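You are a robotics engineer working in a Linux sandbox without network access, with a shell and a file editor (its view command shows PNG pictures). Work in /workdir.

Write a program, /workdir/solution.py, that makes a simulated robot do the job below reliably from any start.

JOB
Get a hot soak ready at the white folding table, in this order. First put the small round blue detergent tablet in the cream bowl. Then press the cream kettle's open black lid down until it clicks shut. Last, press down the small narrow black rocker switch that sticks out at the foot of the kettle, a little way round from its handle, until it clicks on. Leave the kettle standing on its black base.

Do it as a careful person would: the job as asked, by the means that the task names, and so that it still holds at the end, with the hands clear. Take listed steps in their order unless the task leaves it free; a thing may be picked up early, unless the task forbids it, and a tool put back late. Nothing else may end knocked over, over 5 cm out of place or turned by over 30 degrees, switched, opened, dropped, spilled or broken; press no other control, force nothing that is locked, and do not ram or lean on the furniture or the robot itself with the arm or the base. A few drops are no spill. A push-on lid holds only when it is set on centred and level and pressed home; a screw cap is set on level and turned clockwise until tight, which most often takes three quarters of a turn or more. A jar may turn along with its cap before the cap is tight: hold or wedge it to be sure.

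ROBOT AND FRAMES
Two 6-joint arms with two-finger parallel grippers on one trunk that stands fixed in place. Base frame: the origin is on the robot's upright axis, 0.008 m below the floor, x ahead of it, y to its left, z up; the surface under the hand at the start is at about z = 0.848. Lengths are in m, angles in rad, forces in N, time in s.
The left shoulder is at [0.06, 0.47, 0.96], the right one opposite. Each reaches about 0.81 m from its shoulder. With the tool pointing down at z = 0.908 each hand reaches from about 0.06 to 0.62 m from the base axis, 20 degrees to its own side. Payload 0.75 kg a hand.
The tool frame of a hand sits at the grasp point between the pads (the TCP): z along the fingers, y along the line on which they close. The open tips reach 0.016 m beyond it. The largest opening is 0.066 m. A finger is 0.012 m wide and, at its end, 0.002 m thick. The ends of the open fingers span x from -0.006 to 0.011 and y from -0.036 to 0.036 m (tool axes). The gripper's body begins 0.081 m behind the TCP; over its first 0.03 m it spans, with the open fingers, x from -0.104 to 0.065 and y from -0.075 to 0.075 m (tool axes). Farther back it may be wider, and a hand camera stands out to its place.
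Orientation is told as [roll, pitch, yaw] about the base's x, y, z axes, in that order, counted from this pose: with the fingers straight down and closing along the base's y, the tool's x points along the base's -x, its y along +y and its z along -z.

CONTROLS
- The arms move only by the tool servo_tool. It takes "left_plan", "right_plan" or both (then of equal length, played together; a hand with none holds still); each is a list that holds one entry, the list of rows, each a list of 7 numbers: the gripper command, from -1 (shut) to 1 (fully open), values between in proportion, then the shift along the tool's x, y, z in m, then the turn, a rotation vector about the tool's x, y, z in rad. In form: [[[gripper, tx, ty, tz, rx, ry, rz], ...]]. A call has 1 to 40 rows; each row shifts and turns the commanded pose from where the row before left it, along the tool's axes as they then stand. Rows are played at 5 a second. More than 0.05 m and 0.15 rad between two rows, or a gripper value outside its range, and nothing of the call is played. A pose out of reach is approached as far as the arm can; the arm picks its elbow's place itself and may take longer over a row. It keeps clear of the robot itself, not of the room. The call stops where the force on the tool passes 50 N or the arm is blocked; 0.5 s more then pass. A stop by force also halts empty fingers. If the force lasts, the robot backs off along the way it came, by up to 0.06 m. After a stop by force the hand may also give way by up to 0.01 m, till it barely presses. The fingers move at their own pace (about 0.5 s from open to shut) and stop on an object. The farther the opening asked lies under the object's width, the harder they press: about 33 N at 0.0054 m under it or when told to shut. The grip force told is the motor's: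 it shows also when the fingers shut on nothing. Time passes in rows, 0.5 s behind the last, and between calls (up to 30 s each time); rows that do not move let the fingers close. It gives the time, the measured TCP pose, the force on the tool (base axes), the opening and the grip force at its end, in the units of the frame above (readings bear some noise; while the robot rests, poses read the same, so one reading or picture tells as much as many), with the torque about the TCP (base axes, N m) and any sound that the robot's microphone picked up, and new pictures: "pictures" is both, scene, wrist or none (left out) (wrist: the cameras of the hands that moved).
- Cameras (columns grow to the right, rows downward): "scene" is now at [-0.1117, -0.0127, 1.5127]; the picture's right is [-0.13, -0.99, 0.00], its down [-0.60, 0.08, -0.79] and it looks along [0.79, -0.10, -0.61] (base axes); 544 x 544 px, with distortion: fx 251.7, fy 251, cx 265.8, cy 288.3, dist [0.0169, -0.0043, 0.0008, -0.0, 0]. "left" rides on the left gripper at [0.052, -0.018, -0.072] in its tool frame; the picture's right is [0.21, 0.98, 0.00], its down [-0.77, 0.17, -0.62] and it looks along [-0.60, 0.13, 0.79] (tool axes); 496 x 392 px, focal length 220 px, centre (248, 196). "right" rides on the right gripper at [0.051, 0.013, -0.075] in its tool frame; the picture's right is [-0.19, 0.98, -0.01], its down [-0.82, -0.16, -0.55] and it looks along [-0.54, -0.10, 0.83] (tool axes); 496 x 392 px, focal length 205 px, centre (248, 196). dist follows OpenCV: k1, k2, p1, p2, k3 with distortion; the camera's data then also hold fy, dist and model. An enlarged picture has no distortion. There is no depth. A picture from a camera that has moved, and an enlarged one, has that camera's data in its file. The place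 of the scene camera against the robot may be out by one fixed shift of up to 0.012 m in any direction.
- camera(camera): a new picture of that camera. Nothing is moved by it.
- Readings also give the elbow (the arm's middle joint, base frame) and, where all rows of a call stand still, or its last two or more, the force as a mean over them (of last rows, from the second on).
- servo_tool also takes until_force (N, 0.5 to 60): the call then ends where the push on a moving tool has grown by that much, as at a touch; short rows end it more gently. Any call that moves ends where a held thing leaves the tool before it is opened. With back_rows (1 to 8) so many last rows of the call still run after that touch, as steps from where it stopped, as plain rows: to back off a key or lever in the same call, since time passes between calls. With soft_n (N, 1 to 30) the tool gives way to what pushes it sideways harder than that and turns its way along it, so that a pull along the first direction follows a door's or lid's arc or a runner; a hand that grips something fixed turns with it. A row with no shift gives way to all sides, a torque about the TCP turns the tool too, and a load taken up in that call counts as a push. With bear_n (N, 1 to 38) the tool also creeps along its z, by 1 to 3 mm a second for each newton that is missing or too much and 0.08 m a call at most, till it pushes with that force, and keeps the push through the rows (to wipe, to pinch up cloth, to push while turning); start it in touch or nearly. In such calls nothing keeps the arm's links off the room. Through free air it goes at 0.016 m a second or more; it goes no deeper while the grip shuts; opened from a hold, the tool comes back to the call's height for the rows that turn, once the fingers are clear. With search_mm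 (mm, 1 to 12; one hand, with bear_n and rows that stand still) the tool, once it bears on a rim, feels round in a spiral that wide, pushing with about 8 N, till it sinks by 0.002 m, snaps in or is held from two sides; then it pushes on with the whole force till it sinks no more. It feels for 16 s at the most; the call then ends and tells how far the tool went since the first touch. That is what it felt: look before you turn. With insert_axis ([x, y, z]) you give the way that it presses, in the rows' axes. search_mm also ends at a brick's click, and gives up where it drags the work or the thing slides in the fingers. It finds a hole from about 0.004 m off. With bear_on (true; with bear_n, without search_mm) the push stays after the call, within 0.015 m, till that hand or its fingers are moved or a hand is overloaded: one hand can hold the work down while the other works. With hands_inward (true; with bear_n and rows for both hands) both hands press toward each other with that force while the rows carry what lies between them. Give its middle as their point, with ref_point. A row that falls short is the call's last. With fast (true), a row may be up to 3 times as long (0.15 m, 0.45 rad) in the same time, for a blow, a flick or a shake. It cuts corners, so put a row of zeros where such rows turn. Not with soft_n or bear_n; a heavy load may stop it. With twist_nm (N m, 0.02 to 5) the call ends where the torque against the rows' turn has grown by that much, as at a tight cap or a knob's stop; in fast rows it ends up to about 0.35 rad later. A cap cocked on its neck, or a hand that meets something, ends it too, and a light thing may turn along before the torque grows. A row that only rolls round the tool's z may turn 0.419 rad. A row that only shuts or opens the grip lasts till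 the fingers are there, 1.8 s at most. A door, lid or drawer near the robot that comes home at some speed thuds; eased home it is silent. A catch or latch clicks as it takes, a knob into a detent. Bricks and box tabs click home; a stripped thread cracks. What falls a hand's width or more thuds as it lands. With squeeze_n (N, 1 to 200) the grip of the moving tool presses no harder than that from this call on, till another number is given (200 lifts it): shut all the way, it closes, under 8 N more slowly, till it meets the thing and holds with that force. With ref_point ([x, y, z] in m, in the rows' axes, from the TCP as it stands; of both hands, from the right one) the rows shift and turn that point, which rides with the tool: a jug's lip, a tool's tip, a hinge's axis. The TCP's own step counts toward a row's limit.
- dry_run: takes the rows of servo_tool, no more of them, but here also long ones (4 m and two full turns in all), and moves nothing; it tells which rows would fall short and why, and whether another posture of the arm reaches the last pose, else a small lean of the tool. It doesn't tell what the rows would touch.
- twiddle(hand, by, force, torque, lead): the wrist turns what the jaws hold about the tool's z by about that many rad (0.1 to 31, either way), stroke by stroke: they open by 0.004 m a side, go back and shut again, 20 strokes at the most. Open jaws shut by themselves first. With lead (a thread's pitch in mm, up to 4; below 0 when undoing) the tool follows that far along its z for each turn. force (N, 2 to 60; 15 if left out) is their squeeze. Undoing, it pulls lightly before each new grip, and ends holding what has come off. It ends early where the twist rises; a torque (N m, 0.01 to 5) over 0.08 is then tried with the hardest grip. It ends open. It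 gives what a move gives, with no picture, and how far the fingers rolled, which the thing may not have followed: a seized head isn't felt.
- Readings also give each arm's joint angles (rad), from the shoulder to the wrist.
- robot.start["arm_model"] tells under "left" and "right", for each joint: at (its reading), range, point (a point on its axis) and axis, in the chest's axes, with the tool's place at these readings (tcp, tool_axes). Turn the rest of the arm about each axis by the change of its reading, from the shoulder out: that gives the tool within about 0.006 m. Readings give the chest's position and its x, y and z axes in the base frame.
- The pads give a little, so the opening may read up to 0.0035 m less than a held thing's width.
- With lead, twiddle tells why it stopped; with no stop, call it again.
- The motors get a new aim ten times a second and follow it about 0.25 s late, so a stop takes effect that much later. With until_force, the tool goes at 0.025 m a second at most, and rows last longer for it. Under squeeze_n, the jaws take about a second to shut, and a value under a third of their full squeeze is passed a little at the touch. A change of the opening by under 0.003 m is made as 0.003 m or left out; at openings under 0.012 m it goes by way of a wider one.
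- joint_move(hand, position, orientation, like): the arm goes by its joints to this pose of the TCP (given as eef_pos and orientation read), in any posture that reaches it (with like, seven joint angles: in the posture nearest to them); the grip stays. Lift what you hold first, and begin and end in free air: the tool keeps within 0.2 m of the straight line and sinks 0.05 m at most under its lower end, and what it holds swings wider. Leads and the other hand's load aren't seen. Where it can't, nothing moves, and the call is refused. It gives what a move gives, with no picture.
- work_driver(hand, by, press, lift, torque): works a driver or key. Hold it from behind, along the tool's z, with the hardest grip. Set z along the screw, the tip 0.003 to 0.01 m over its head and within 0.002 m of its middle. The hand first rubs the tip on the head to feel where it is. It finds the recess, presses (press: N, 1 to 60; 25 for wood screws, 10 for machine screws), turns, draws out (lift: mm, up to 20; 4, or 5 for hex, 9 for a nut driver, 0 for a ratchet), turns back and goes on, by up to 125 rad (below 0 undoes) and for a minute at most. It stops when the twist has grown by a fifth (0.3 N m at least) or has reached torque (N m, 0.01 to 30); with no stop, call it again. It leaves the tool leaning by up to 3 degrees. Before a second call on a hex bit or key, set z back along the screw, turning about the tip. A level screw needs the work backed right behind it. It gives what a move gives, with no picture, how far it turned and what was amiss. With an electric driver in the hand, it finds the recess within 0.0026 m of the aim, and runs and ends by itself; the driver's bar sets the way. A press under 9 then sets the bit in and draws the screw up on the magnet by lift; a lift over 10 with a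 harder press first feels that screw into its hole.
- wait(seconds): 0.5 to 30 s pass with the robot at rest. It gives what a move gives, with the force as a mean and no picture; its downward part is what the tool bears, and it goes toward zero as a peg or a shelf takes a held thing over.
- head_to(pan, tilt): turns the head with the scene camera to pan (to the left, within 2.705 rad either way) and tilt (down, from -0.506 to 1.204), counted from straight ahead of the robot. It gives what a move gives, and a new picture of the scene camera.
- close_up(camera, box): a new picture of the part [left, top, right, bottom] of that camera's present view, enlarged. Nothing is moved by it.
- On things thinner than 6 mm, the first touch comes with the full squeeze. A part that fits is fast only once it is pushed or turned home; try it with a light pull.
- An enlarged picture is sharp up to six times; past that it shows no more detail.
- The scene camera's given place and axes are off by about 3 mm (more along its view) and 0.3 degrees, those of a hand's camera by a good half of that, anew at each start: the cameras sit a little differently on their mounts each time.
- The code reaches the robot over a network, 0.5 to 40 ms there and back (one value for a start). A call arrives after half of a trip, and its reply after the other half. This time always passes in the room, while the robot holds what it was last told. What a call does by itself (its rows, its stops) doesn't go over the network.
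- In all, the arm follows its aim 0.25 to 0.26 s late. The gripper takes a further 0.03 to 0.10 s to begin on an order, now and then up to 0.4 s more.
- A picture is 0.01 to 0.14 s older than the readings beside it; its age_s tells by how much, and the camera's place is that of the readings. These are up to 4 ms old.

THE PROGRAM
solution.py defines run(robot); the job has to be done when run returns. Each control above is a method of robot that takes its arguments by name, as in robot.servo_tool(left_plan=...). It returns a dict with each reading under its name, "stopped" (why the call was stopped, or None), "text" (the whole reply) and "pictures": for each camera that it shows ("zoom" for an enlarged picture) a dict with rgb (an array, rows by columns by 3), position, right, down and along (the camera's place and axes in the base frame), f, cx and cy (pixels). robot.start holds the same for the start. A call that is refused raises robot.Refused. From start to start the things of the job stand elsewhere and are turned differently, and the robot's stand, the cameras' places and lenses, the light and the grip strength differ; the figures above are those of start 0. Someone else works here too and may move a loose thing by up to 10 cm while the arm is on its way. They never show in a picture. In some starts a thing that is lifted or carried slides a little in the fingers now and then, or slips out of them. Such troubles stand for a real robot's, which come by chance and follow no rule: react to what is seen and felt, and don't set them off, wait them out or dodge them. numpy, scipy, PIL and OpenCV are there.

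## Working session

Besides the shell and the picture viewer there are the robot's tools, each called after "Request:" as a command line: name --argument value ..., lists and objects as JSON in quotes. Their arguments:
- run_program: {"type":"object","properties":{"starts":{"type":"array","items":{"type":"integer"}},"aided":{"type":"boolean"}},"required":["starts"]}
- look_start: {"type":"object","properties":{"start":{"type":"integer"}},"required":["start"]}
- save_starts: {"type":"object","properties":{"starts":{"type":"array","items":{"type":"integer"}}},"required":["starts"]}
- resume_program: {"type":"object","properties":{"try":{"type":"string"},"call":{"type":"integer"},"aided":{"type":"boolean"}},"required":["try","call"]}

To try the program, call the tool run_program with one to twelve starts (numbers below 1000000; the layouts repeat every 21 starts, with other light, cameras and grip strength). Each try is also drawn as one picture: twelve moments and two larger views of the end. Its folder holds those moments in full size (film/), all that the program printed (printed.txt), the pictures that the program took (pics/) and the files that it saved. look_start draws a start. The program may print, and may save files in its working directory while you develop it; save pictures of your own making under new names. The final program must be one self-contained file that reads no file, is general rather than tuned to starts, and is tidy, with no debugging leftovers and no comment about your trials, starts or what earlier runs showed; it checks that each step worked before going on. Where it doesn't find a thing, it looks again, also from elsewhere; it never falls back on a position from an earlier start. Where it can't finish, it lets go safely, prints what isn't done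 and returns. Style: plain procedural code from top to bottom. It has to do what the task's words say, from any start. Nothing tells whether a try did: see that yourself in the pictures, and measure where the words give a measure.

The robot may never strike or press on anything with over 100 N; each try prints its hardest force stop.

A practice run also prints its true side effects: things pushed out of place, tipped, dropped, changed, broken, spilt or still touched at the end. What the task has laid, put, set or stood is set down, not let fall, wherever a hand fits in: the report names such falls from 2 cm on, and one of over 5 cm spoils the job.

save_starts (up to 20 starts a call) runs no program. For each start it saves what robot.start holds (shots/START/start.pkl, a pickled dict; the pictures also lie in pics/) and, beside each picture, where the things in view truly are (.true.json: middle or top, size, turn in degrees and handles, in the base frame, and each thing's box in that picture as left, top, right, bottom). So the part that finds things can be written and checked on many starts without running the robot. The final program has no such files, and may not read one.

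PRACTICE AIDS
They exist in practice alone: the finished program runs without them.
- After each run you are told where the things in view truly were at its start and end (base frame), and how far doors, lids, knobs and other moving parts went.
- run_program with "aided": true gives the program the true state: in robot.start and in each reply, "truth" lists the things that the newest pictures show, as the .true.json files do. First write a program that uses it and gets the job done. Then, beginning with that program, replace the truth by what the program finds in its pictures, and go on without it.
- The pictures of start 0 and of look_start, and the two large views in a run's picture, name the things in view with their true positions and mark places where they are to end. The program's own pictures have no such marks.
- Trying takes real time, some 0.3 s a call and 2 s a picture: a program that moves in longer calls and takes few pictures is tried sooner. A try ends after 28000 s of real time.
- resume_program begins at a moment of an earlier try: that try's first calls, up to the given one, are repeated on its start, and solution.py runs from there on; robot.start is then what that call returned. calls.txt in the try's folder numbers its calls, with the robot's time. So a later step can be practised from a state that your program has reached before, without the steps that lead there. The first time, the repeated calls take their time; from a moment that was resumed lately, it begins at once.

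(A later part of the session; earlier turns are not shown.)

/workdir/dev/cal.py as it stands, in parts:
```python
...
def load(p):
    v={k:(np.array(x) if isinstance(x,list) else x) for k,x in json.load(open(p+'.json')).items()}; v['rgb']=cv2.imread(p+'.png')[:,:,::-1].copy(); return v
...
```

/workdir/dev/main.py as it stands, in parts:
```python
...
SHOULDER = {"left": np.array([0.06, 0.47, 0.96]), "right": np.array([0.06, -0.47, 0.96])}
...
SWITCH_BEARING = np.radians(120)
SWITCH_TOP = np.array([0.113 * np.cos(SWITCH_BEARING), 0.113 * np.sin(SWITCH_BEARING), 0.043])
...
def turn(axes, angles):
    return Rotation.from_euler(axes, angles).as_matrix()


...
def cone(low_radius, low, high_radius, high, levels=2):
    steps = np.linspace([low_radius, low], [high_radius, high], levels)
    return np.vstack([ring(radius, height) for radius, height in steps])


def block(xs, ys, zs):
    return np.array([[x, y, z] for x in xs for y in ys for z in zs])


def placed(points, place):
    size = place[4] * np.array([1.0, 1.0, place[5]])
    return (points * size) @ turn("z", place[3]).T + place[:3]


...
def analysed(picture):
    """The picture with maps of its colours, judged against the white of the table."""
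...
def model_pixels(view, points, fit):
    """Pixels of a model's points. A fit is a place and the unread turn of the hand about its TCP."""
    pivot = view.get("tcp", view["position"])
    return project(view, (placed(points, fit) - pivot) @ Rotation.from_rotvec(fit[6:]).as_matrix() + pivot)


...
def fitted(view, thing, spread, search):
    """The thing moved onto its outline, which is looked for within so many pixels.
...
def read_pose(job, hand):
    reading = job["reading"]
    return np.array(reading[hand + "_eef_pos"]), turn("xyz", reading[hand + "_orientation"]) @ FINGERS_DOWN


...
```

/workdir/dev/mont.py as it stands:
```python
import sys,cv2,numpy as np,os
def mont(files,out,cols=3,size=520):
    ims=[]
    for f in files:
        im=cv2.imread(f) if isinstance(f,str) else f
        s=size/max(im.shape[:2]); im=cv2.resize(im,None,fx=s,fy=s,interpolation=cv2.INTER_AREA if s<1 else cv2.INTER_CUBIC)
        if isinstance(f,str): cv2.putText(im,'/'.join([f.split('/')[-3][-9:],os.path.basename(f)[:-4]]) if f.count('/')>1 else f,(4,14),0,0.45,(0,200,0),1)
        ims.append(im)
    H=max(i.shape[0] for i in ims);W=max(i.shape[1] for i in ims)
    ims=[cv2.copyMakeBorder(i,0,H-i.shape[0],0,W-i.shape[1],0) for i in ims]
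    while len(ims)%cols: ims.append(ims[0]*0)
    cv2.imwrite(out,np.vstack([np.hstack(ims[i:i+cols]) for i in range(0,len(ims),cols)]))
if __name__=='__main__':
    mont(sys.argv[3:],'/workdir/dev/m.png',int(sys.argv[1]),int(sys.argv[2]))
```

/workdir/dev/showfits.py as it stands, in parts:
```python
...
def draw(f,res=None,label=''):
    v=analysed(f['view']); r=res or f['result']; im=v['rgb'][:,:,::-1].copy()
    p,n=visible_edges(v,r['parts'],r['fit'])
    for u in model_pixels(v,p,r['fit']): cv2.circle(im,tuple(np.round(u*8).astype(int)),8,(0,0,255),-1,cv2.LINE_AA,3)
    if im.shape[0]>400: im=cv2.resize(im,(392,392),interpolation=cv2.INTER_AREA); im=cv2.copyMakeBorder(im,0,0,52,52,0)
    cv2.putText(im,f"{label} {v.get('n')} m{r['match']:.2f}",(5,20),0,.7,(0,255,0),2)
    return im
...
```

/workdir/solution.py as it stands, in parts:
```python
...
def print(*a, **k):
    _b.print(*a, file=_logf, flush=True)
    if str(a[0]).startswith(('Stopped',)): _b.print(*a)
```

```bash
cd /workdir && cat > dev/stiff.py <<'E'
import sys,pickle,glob; sys.path.insert(0,'/workdir/dev')
from main import *
np.set_printoptions(precision=3,suppress=True,linewidth=200)
def fk(m,q):
    P=np.array(m['point'],float); A=np.array(m['axis'],float); t=np.array(m['tcp']); R=np.array(m['tool_axes']).T
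    for i in range(7):
        if not A[i].any(): continue
        r=Rotation.from_rotvec(A[i]*(q[i]-m['at'][i])).as_matrix(); o=P[i].copy()
        P[i+1:]=(P[i+1:]-o)@r.T+o; A[i+1:]=A[i+1:]@r.T; t=r@(t-o)+o; R=r@R
    idx=[0,1,3,4,5,6]
    return t,R,np.vstack([np.cross(A[idx],t-P[idx]).T,A[idx].T]),P
if __name__=='__main__':
  for f in sorted(glob.glob('/workdir/runs/%s*/readings.pkl'%sys.argv[1])):
    D=pickle.load(open(f,'rb'))
    for hand in SHOULDER:
        T,Q=[],[]
        for r in D['log']:
            if r['hand']!=hand or r['stopped']: continue
            q=np.array(r[hand+'_joint angles']); m=D['model'][hand]; t,R,J,_=fk(m,q)
            p,Rr=read_pose(dict(reading=r),hand); c=r['command']; off=p-t; dR=R.T@Rr
            qc=q.copy()
            for _ in range(8):
                t2,R2,J2,_=fk(m,qc); e=np.r_[c[0]-off-t2,Rotation.from_matrix(c[1]@(R2@dR).T).as_rotvec()]
                qc[[0,1,3,4,5,6]]+=np.linalg.solve(J2,e)
            Q.append((qc-q)[[0,1,3,4,5,6]]); T.append(-J.T@np.r_[r[hand+'_contact_force'],r[hand+'_moment']])
            if len(sys.argv)>2 and 'press_down' in r['who']: print(r['n'],hand,Q[-1],T[-1])
        T,Q=np.array(T),np.array(Q); out=[]
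        for j in range(6):
            k=np.polyfit(Q[:,j],T[:,j],1); out.append(f"{k[0]:6.1f} {k[1]:5.2f} ±{np.std(T[:,j]-np.polyval(k,Q[:,j])):.2f}")
        print(f.split('/')[-2],hand[0],len(T),' | '.join(out))
E
python dev/stiff.py 009; python dev/stiff.py 009_start3 v | head -48
```

```text
009_start3 l 116  120.5 -0.26 ±0.69 |  198.9  1.22 ±2.43 |  328.2  1.55 ±1.97 |    5.1 -0.00 ±0.13 |   23.6  1.07 ±1.81 |    1.5  0.01 ±0.07
009_start3 r 42   20.5 -0.09 ±0.35 |  217.0  2.49 ±3.82 |  404.4  2.20 ±2.22 |    3.0 -0.02 ±0.13 |   86.1  1.36 ±3.22 |   -4.6 -0.03 ±0.04
009_start5 l 87   78.3 -0.09 ±0.49 |  194.6  3.04 ±3.19 |  406.8 -0.03 ±2.18 |    4.2 -0.09 ±0.13 |  205.9  1.71 ±2.08 |   -2.7 -0.01 ±0.06
009_start5 r 17   30.1 -0.01 ±0.24 |  141.1  1.07 ±1.62 |  223.2 -0.33 ±1.71 |  -16.1  0.13 ±0.11 |   24.8  0.26 ±1.19 |    7.9  0.02 ±0.04
009_start7 l 17  123.1  0.12 ±0.39 |  233.4  3.03 ±1.82 |  395.1 -0.76 ±1.23 |   24.8 -0.02 ±0.10 |  -14.2  0.28 ±1.68 |   -6.1 -0.02 ±0.04
009_start7 r 47   66.3  0.27 ±0.53 |   76.2  3.51 ±5.19 |   64.4  4.44 ±5.75 |    7.2 -0.10 ±0.16 |   -3.4  2.05 ±3.82 |    3.1  0.02 ±0.05
009_start8 l 37   99.5  0.40 ±0.41 |  151.5  4.42 ±3.87 |  373.2  1.78 ±2.31 |   23.5 -0.25 ±0.12 |  205.9  2.01 ±3.04 |   -1.0 -0.02 ±0.04
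009_start8 r 19   89.9  0.20 ±0.25 |  172.1  2.54 ±1.81 |  309.6  0.63 ±1.45 |    8.1 -0.09 ±0.17 |  -14.2  0.19 ±1.16 |    3.7 -0.01 ±0.04
72 left [ 0.001 -0.004  0.01   0.009 -0.01  -0.002] [-0.244  3.175  3.092 -0.007  1.013  0.03 ]
73 left [ 0.001 -0.003  0.012  0.008 -0.013 -0.001] [ 0.103  3.464  2.762 -0.02   0.745 -0.039]
74 left [ 0.001 -0.     0.006  0.01  -0.008 -0.003] [-0.265  3.661  3.062  0.056  0.862  0.085]
75 left [ 0.002  0.002  0.008  0.007 -0.007  0.   ] [-0.892  5.782  4.725 -0.112  1.47   0.039]
76 left [ 0.001  0.006  0.011  0.009 -0.01  -0.002] [-0.766  5.919  4.195 -0.085  1.081  0.045]
77 left [ 0.002  0.011  0.012  0.007 -0.008  0.002] [ 0.428  5.928  4.207  0.053  1.136 -0.006]
78 left [ 0.002  0.015  0.014  0.013 -0.005 -0.005] [-0.311  8.304  5.712 -0.032  1.59   0.039]
79 left [ 0.003  0.021  0.015  0.009 -0.005 -0.   ] [-0.21   8.962  5.785  0.046  1.528  0.08 ]
80 left [ 0.003  0.027  0.018  0.011 -0.007 -0.003] [-0.088 10.619  6.508  0.039  1.646  0.072]
81 left [ 0.004  0.033  0.021  0.01  -0.005 -0.001] [ 0.133 11.436  7.561  0.046  2.196  0.056]
82 left [ 0.003  0.039  0.022  0.01   0.    -0.002] [ 0.247 12.775  8.062  0.062  2.28   0.053]
83 left [ 0.003  0.046  0.027  0.011 -0.001 -0.005] [-0.423 14.226  8.499  0.033  2.324  0.137]
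84 left [ 0.004  0.053  0.025  0.008  0.004 -0.003] [ 0.212 15.133 10.132  0.011  3.196  0.036]
85 left [ 0.006  0.051  0.024  0.008  0.004 -0.013] [ 0.501 15.137 10.327 -0.133  3.468 -0.063]
86 left [ 0.006  0.063  0.023  0.007 -0.    -0.012] [ 0.31  16.979  9.637 -0.222  2.738 -0.133]
87 left [ 0.006  0.074  0.023  0.01   0.003 -0.01 ] [ 0.563 18.937  9.301 -0.168  2.272 -0.127]
88 left [ 0.007  0.084  0.026  0.007  0.005 -0.007] [ 1.058 20.394 10.583 -0.078  2.946 -0.091]
89 left [ 0.007  0.097  0.027  0.011  0.007 -0.01 ] [ 0.235 21.82   8.821 -0.077  1.928 -0.019]
109 left [-0.001 -0.011  0.013 -0.002 -0.019  0.004] [-0.002  1.652  4.648  0.087  2.561  0.058]
110 left [-0.002 -0.008  0.013 -0.002 -0.022  0.004] [-0.7    1.144  3.736 -0.077  2.041  0.064]
111 left [-0.001 -0.003  0.013 -0.003 -0.02   0.005] [0.145 1.911 3.656 0.089 1.806 0.05 ]
112 left [-0.001  0.001  0.007 -0.002 -0.013  0.005] [-0.649  2.356  3.9   -0.046  1.79   0.06 ]
113 left [-0.001  0.006  0.004 -0.004 -0.012  0.004] [-0.513  2.043  2.234 -0.069  0.782  0.026]
114 left [-0.001  0.012  0.007 -0.002 -0.01   0.002] [-0.675  3.14   2.899 -0.011  0.946  0.096]
115 left [-0.001  0.014  0.011 -0.001 -0.015  0.002] [-0.343  4.216  3.179  0.034  0.868  0.069]
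116 left [-0.001  0.019  0.004 -0.001 -0.012  0.002] [-0.59   3.685  3.056 -0.062  0.926  0.031]
117 left [-0.     0.021  0.006 -0.005 -0.011  0.008] [-0.645  5.526  4.479 -0.059  1.43   0.068]
118 left [ 0.001  0.029  0.003 -0.005 -0.007  0.006] [-0.206  6.862  4.788  0.008  1.329  0.068]
119 left [ 0.001  0.035  0.008 -0.006 -0.01   0.008] [0.286 8.373 5.347 0.07  1.361 0.049]
120 left [ 0.003  0.042  0.01  -0.002 -0.007  0.005] [0.587 9.723 6.593 0.148 1.933 0.112]
121 left [ 0.004  0.049  0.011 -0.004 -0.003  0.008] [-0.19  11.06   6.928  0.014  1.884  0.114]
122 left [ 0.004  0.056  0.017 -0.002 -0.004  0.007] [-0.114 12.72   8.297  0.02   2.47   0.116]
123 left [ 0.004  0.065  0.02  -0.007 -0.001  0.011] [-0.186 14.416  9.256 -0.035  2.747  0.089]
124 left [ 0.004  0.076  0.022 -0.005  0.001  0.007] [-0.166 16.864 10.841 -0.072  3.345  0.061]
125 left [ 0.005  0.073  0.025 -0.012  0.003  0.01 ] [ 0.232 15.268  8.75  -0.11   2.421 -0.036]
126 left [ 0.004  0.087  0.026 -0.005 -0.001  0.003] [ 0.158 19.143 10.709 -0.078  2.935  0.045]
127 left [ 0.005  0.101  0.027 -0.011 -0.001  0.01 ] [-0.047 21.185  9.713 -0.144  2.113  0.019]
128 left [ 0.005  0.115  0.03  -0.008  0.002  0.006] [ 0.13  23.675 11.287 -0.087  2.833  0.057]
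149 left [ 0.     0.018  0.001  0.008 -0.004 -0.007] [-0.231  4.111  3.348  0.038  1.036  0.063]
150 left [ 0.001  0.017  0.001  0.007 -0.003 -0.007] [-0.078  3.526  3.074  0.111  0.994  0.096]
151 left [ 0.     0.02   0.003  0.009 -0.005 -0.008] [-0.279  4.291  3.459  0.039  1.05   0.069]
152 left [ 0.001  0.024  0.002  0.007 -0.002 -0.007] [ 0.092  6.044  4.961 -0.003  1.665  0.009]
153 left [ 0.     0.028  0.007  0.009 -0.003 -0.008] [0.074 6.093 3.834 0.038 0.887 0.035]
154 left [ 0.001  0.033  0.008  0.007 -0.002 -0.007] [0.049 7.18  4.878 0.065 1.383 0.062]
155 left [ 0.001  0.038  0.009  0.006  0.001 -0.006] [-0.21   8.292  5.916  0.091  1.844  0.135]
156 left [ 0.001  0.045  0.008  0.008  0.003 -0.007] [ 0.696  9.605  6.763  0.022  2.09  -0.025]
157 left [ 0.001  0.053  0.008  0.01   0.003 -0.011] [ 0.258 12.352  8.25   0.029  2.516  0.022]
158 left [ 0.002  0.058  0.012  0.008  0.004 -0.008] [-0.007 12.548  7.346  0.03   1.909  0.069]Exception ignored on flushing sys.stdout:
BrokenPipeError: [Errno 32] Broken pipe
```

```bash
cd /workdir && grep -h "sight black" runs/008_start4/log.txt runs/009_start7/log.txt runs/009_start8/log.txt | cut -c1-170; python dev/showfits.py 3 640 008_start4:51,54 008_start1:40 008_start2:43 008_start3:48,51
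```

```text
51 sight black: [0.5527 0.0359 0.8366 0.0089 1.0017 1.0071] turn [-0.8  3.4  0.9] match 0.69 lid 1.4 edge None ERR sw [-10.  -7.  -8.] hinge [-12.  -3.  -5.]
54 sight black: [0.5527 0.0408 0.8511 0.0085 1.0017 1.0071] turn [5.4 4.2 0.5] match 0.51 lid 1.4 edge None ERR sw [-10.  -2.   6.] hinge [-12.   2.   9.]
82 sight black: [0.5683 0.0404 0.8442 0.0069 1.0021 1.0082] turn [0.3 0.9 2.5] match 0.96 lid 0.0 edge None ERR sw [ 6. -2. -0.] hinge [3. 2. 2.]
88 sight black: [0.5663 0.0388 0.8442 0.0053 1.0021 1.0082] turn [0.5 1.4 2.6] match 0.94 lid 0.0 edge None ERR sw [ 4. -3. -0.] hinge [1. 0. 2.]
42 sight black: [ 0.6007 -0.0111  0.8326 -0.0487  1.0182  1.0007] turn [-0.2 -0.1  0.1] match 0.71 lid 1.4 ERR sw [10. -6. -1.] hinge [ 8. -3.  2.]
45 sight black: [ 0.5961 -0.0143  0.8349 -0.0461  1.0182  1.0007] turn [-1.9  4.5 -3.7] match 0.85 lid 1.4 ERR sw [ 5. -9.  2.] hinge [ 3. -6.  3.]
72 sight black: [ 0.5937 -0.0034  0.8304 -0.0475  1.0209  0.9994] turn [ 1.9 -1.7 -1.2] match 0.94 lid 0.0 ERR sw [ 3.  2. -3.] hinge [ 0.  5. -1.]
74 sight black: [ 0.594  -0.0038  0.831  -0.0465  1.0209  0.9994] turn [ 2.1 -2.  -1.4] match 0.95 lid 0.0 ERR sw [ 3.  2. -2.] hinge [ 1.  4. -1.]
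39 sight black: [0.5598 0.0316 0.839  0.1065 1.0659 1.0034] turn [-0.4  4.7  1.3] match 0.72 lid 1.4 ERR sw [-3. -2. -6.] hinge [-6.  2. -4.]
42 sight black: [0.5576 0.0331 0.8516 0.1061 1.0659 1.0034] turn [6.2 5.1 0.6] match 0.53 lid 1.4 ERR sw [-5. -1.  7.] hinge [-8.  3.  9.]
66 sight black: [0.5662 0.0368 0.8335 0.1301 1.0734 0.9961] turn [2.1 2.7 2.5] match 0.88 lid 0.0 ERR sw [  4.   2. -12.] hinge [ 1.  4. -9.]
68 sight black: [0.5639 0.0318 0.8349 0.1282 1.0734 0.9961] turn [2.6 3.5 3.4] match 0.90 lid 0.0 ERR sw [  2.  -3. -10.] hinge [-1. -1. -8.]
```

View /workdir/dev/m.png

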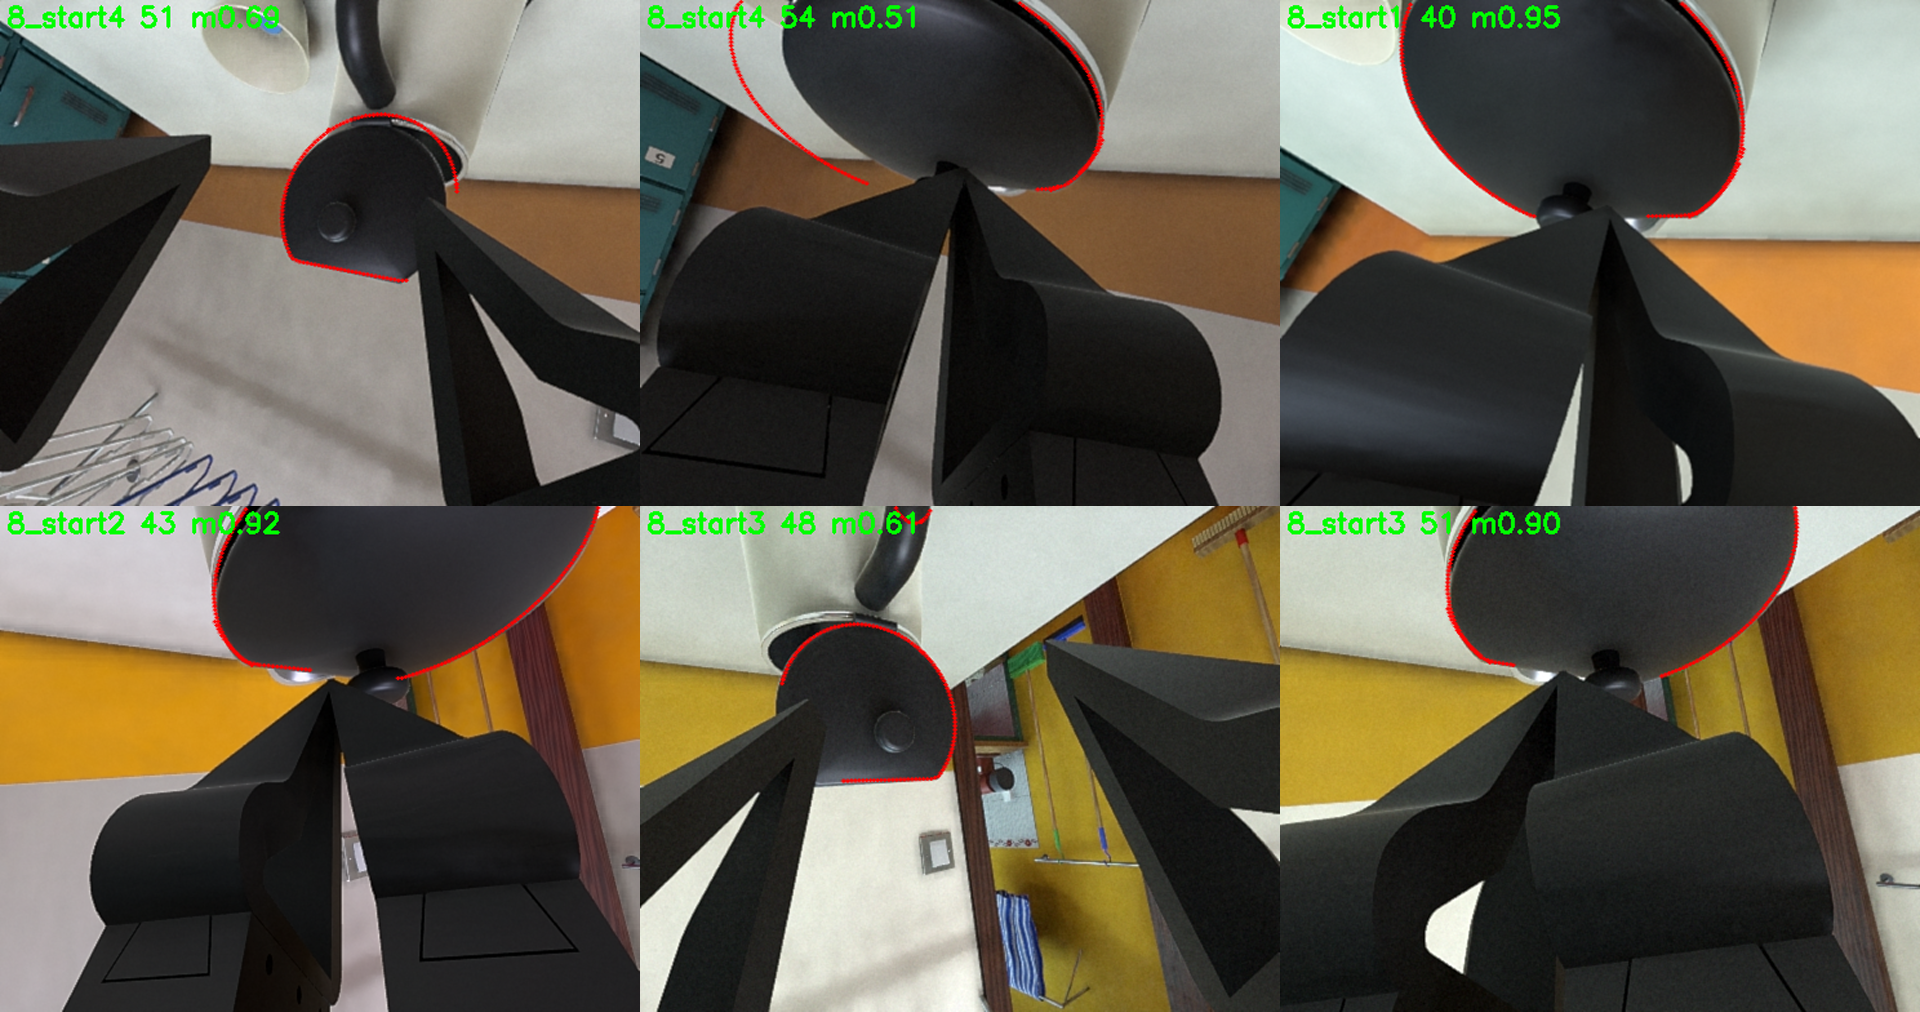

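```bash
cd /workdir && cat > dev/swfit.py <<'E'
import sys,pickle,glob,re; sys.path.insert(0,'/workdir/dev')
import main
from main import *
from showfits import draw
from mont import mont
np.set_printoptions(precision=1,suppress=True,linewidth=200)
def cases(pat):
    for d in sorted(sum([glob.glob(f'/workdir/runs/{p}*') for p in pat],[])):
        F=pickle.load(open(d+'/fits.pkl','rb')); touch=None
        for l in open(d+'/log.txt'):
            m=re.search(r'press_switch.*?\[\s*(\S+)\s+(\S+)\s+(\S+)\s*\] err.*, (-?[\d.]+)\]',l)
            if m and float(m[4])>0.05: touch=float(m[3]); nt=int(l.split()[0]); break
        by={}
        for f in F:
            if 'press_switch' in f['who'] and 'tcp' in f['view'] and touch and f['view']['n']<nt: by.setdefault(f['view']['n'],f)
        if by: yield d.split('/')[-1],touch,list(by.values())
def parts(r0=.1,r1=.1267,w=.0105,wn=.0047,z0=.035,z1=.0427,zn0=.036,zn1=.0417):
    T=turn('z',SWITCH_BEARING).T
    return [(cone(0.098,0,0.098,0.0234),np.nan),(cone(.079,.0234,.079,.0328),1),(cone(0.0794,0.0328,0.061,0.215),0),
            (block((.079,r0),(-wn,wn),(zn0,zn1))@T,1),(block((r0,r1),(-w,w),(z0,z1))@T,1)]
if __name__=='__main__':
    ims=[]
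    for name,touch,fs in cases(sys.argv[1:]):
        k=dict(fs[0]['thing'],parts=parts())
        for f in fs[:2]:
            v=analysed(f['view']); rs=[]
            for d in (0,-.012,.012):
                g=dict(k,place=k['place']+np.r_[d*v['along'],0,0,0]); rs.append(fitted(v,g,[.012,.012,.008,.01,0,0],50))
            r=max(rs,key=lambda r:r['match']); k=r; h=np.array(f['truth']['kettle switch']['handles'][0]); h[2]=touch-.0152
            print(name,v['n'],'old',(placed(SWITCH_TOP,f['result']['place'])-h)*1000,'new',(placed(SWITCH_TOP,r['place'])-h)*1000,np.degrees(r['fit'][6:]),[round(float(x['match']),2) for x in rs])
            im=draw(f,r,name[2:]); c=model_pixels(v,SWITCH_TOP,r['fit']).astype(int); c=np.clip(c,70,[426,322]); ims.append(cv2.resize(im[c[1]-70:c[1]+70,c[0]-70:c[0]+70],(420,420),interpolation=cv2.INTER_CUBIC))
    mont(ims[:24],'/workdir/dev/m.png',6,320)
E
python dev/swfit.py 007 008 009
```

```text
007_start0 57 old [ 5.3 -1.5 -3.3] new [ 2.6 -5.5  1.1] [ 1.8 -1.2 -3.7] [1.0, 1.0, 1.0]
007_start0 59 old [ 3.7 -0.8 -0.7] new [ 2.3 -2.5  1.6] [ 1.8 -1.  -4.2] [0.99, 0.99, 0.99]
008_start1 61 old [ 6.  -3.1  2.4] new [ 5.5 -5.9  4.4] [-0.   0.1  1.8] [0.93, 0.93, 0.92]
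008_start1 63 old [ 2.8 -5.   3.2] new [ 0.8 -6.3  2.2] [-0.4  2.2  0.4] [1.0, 1.0, 1.0]
008_start2 67 old [ 4.5 -6.1 11.4] new [-0.2 -9.2  4. ] [-2.5 -0.   1.8] [0.91, 0.93, 0.91]
008_start2 69 old [ 0.8 -4.6  5.7] new [-1.8 -9.9  1.2] [-3.1  0.6  1.1] [0.77, 0.78, 0.75]
008_start3 74 old [-4.1  3.6 -7.2] new [ 1.4 -3.5 -1.2] [-0.5 -0.1 -0.2] [0.82, 0.87, 0.92]
008_start3 76 old [  0.8   3.7 -13.8] new [-3.1 -1.3  4.6] [ 0.3  0.3 -0. ] [1.0, 0.97, 1.0]
008_start4 82 old [ 6.  -1.9  2. ] new [ 4.4 -8.9  8.9] [-3.4  0.7  2.3] [0.98, 0.98, 0.98]
008_start4 88 old [ 4.1 -3.4  2.1] new [ 3.7 -4.4  3.5] [-0.7  1.5  2.6] [0.98, 0.98, 0.98]
008_start5 64 old [  0.8  -5.  -14.5] new [ 6.3 -8.   5.6] [-1.1 -3.8 -3.9] [0.9, 0.93, 0.91]
008_start5 66 old [ 27.   -8.7 -18.8] new [ 7.6 -2.  -3.3] [ 1.7 -0.5 -3.3] [0.98, 0.87, 0.99]
008_start6 57 old [ 3.6  2.1 -8.3] new [ 6.1 -6.   1.4] [-2.4  1.1  4.7] [1.0, 1.0, 1.0]
008_start6 59 old [ 0.9 -1.7 -7. ] new [ 1. -6.  1.] [-1.6  2.3  4.2] [1.0, 0.96, 0.99]
009_start3 67 old [0.2 0.6 1. ] new [-0.5 -5.8  8.9] [-2.7 -0.1  0.7] [0.94, 0.94, 0.92]
009_start3 69 old [ 2.1 -0.1  0.5] new [ 1.2 -0.   3.3] [-0.6  0.3  0.7] [0.98, 0.99, 0.98]
009_start5 64 old [ 5.4  3.7 -7.1] new [-0.7 -9.5  4.4] [-0.9 -1.1 -4.7] [0.9, 0.98, 0.9]
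009_start5 66 old [ 7.7  3.3 -5.5] new [ 2.3 -1.9 -1.3] [ 2.2 -0.5 -4.5] [0.99, 0.99, 1.0]
009_start7 72 old [2.8 2.1 0.3] new [ 0.7 -2.6  4.5] [-0.6 -1.5 -1.6] [1.0, 1.0, 0.92]
009_start7 74 old [3.  1.7 0.9] new [2.2 0.8 2. ] [ 1.1 -1.4 -1.4] [0.97, 0.99, 0.99]
009_start8 66 old [ 4.5  2.1 -9.2] new [ 7.5 -5.8  2. ] [-2.6  0.3  2.9] [1.0, 1.0, 0.91]
009_start8 68 old [ 2.4 -2.8 -7.8] new [ 1.7 -6.3 -2. ] [-1.7  2.3  2.6] [1.0, 1.0, 0.99]
```

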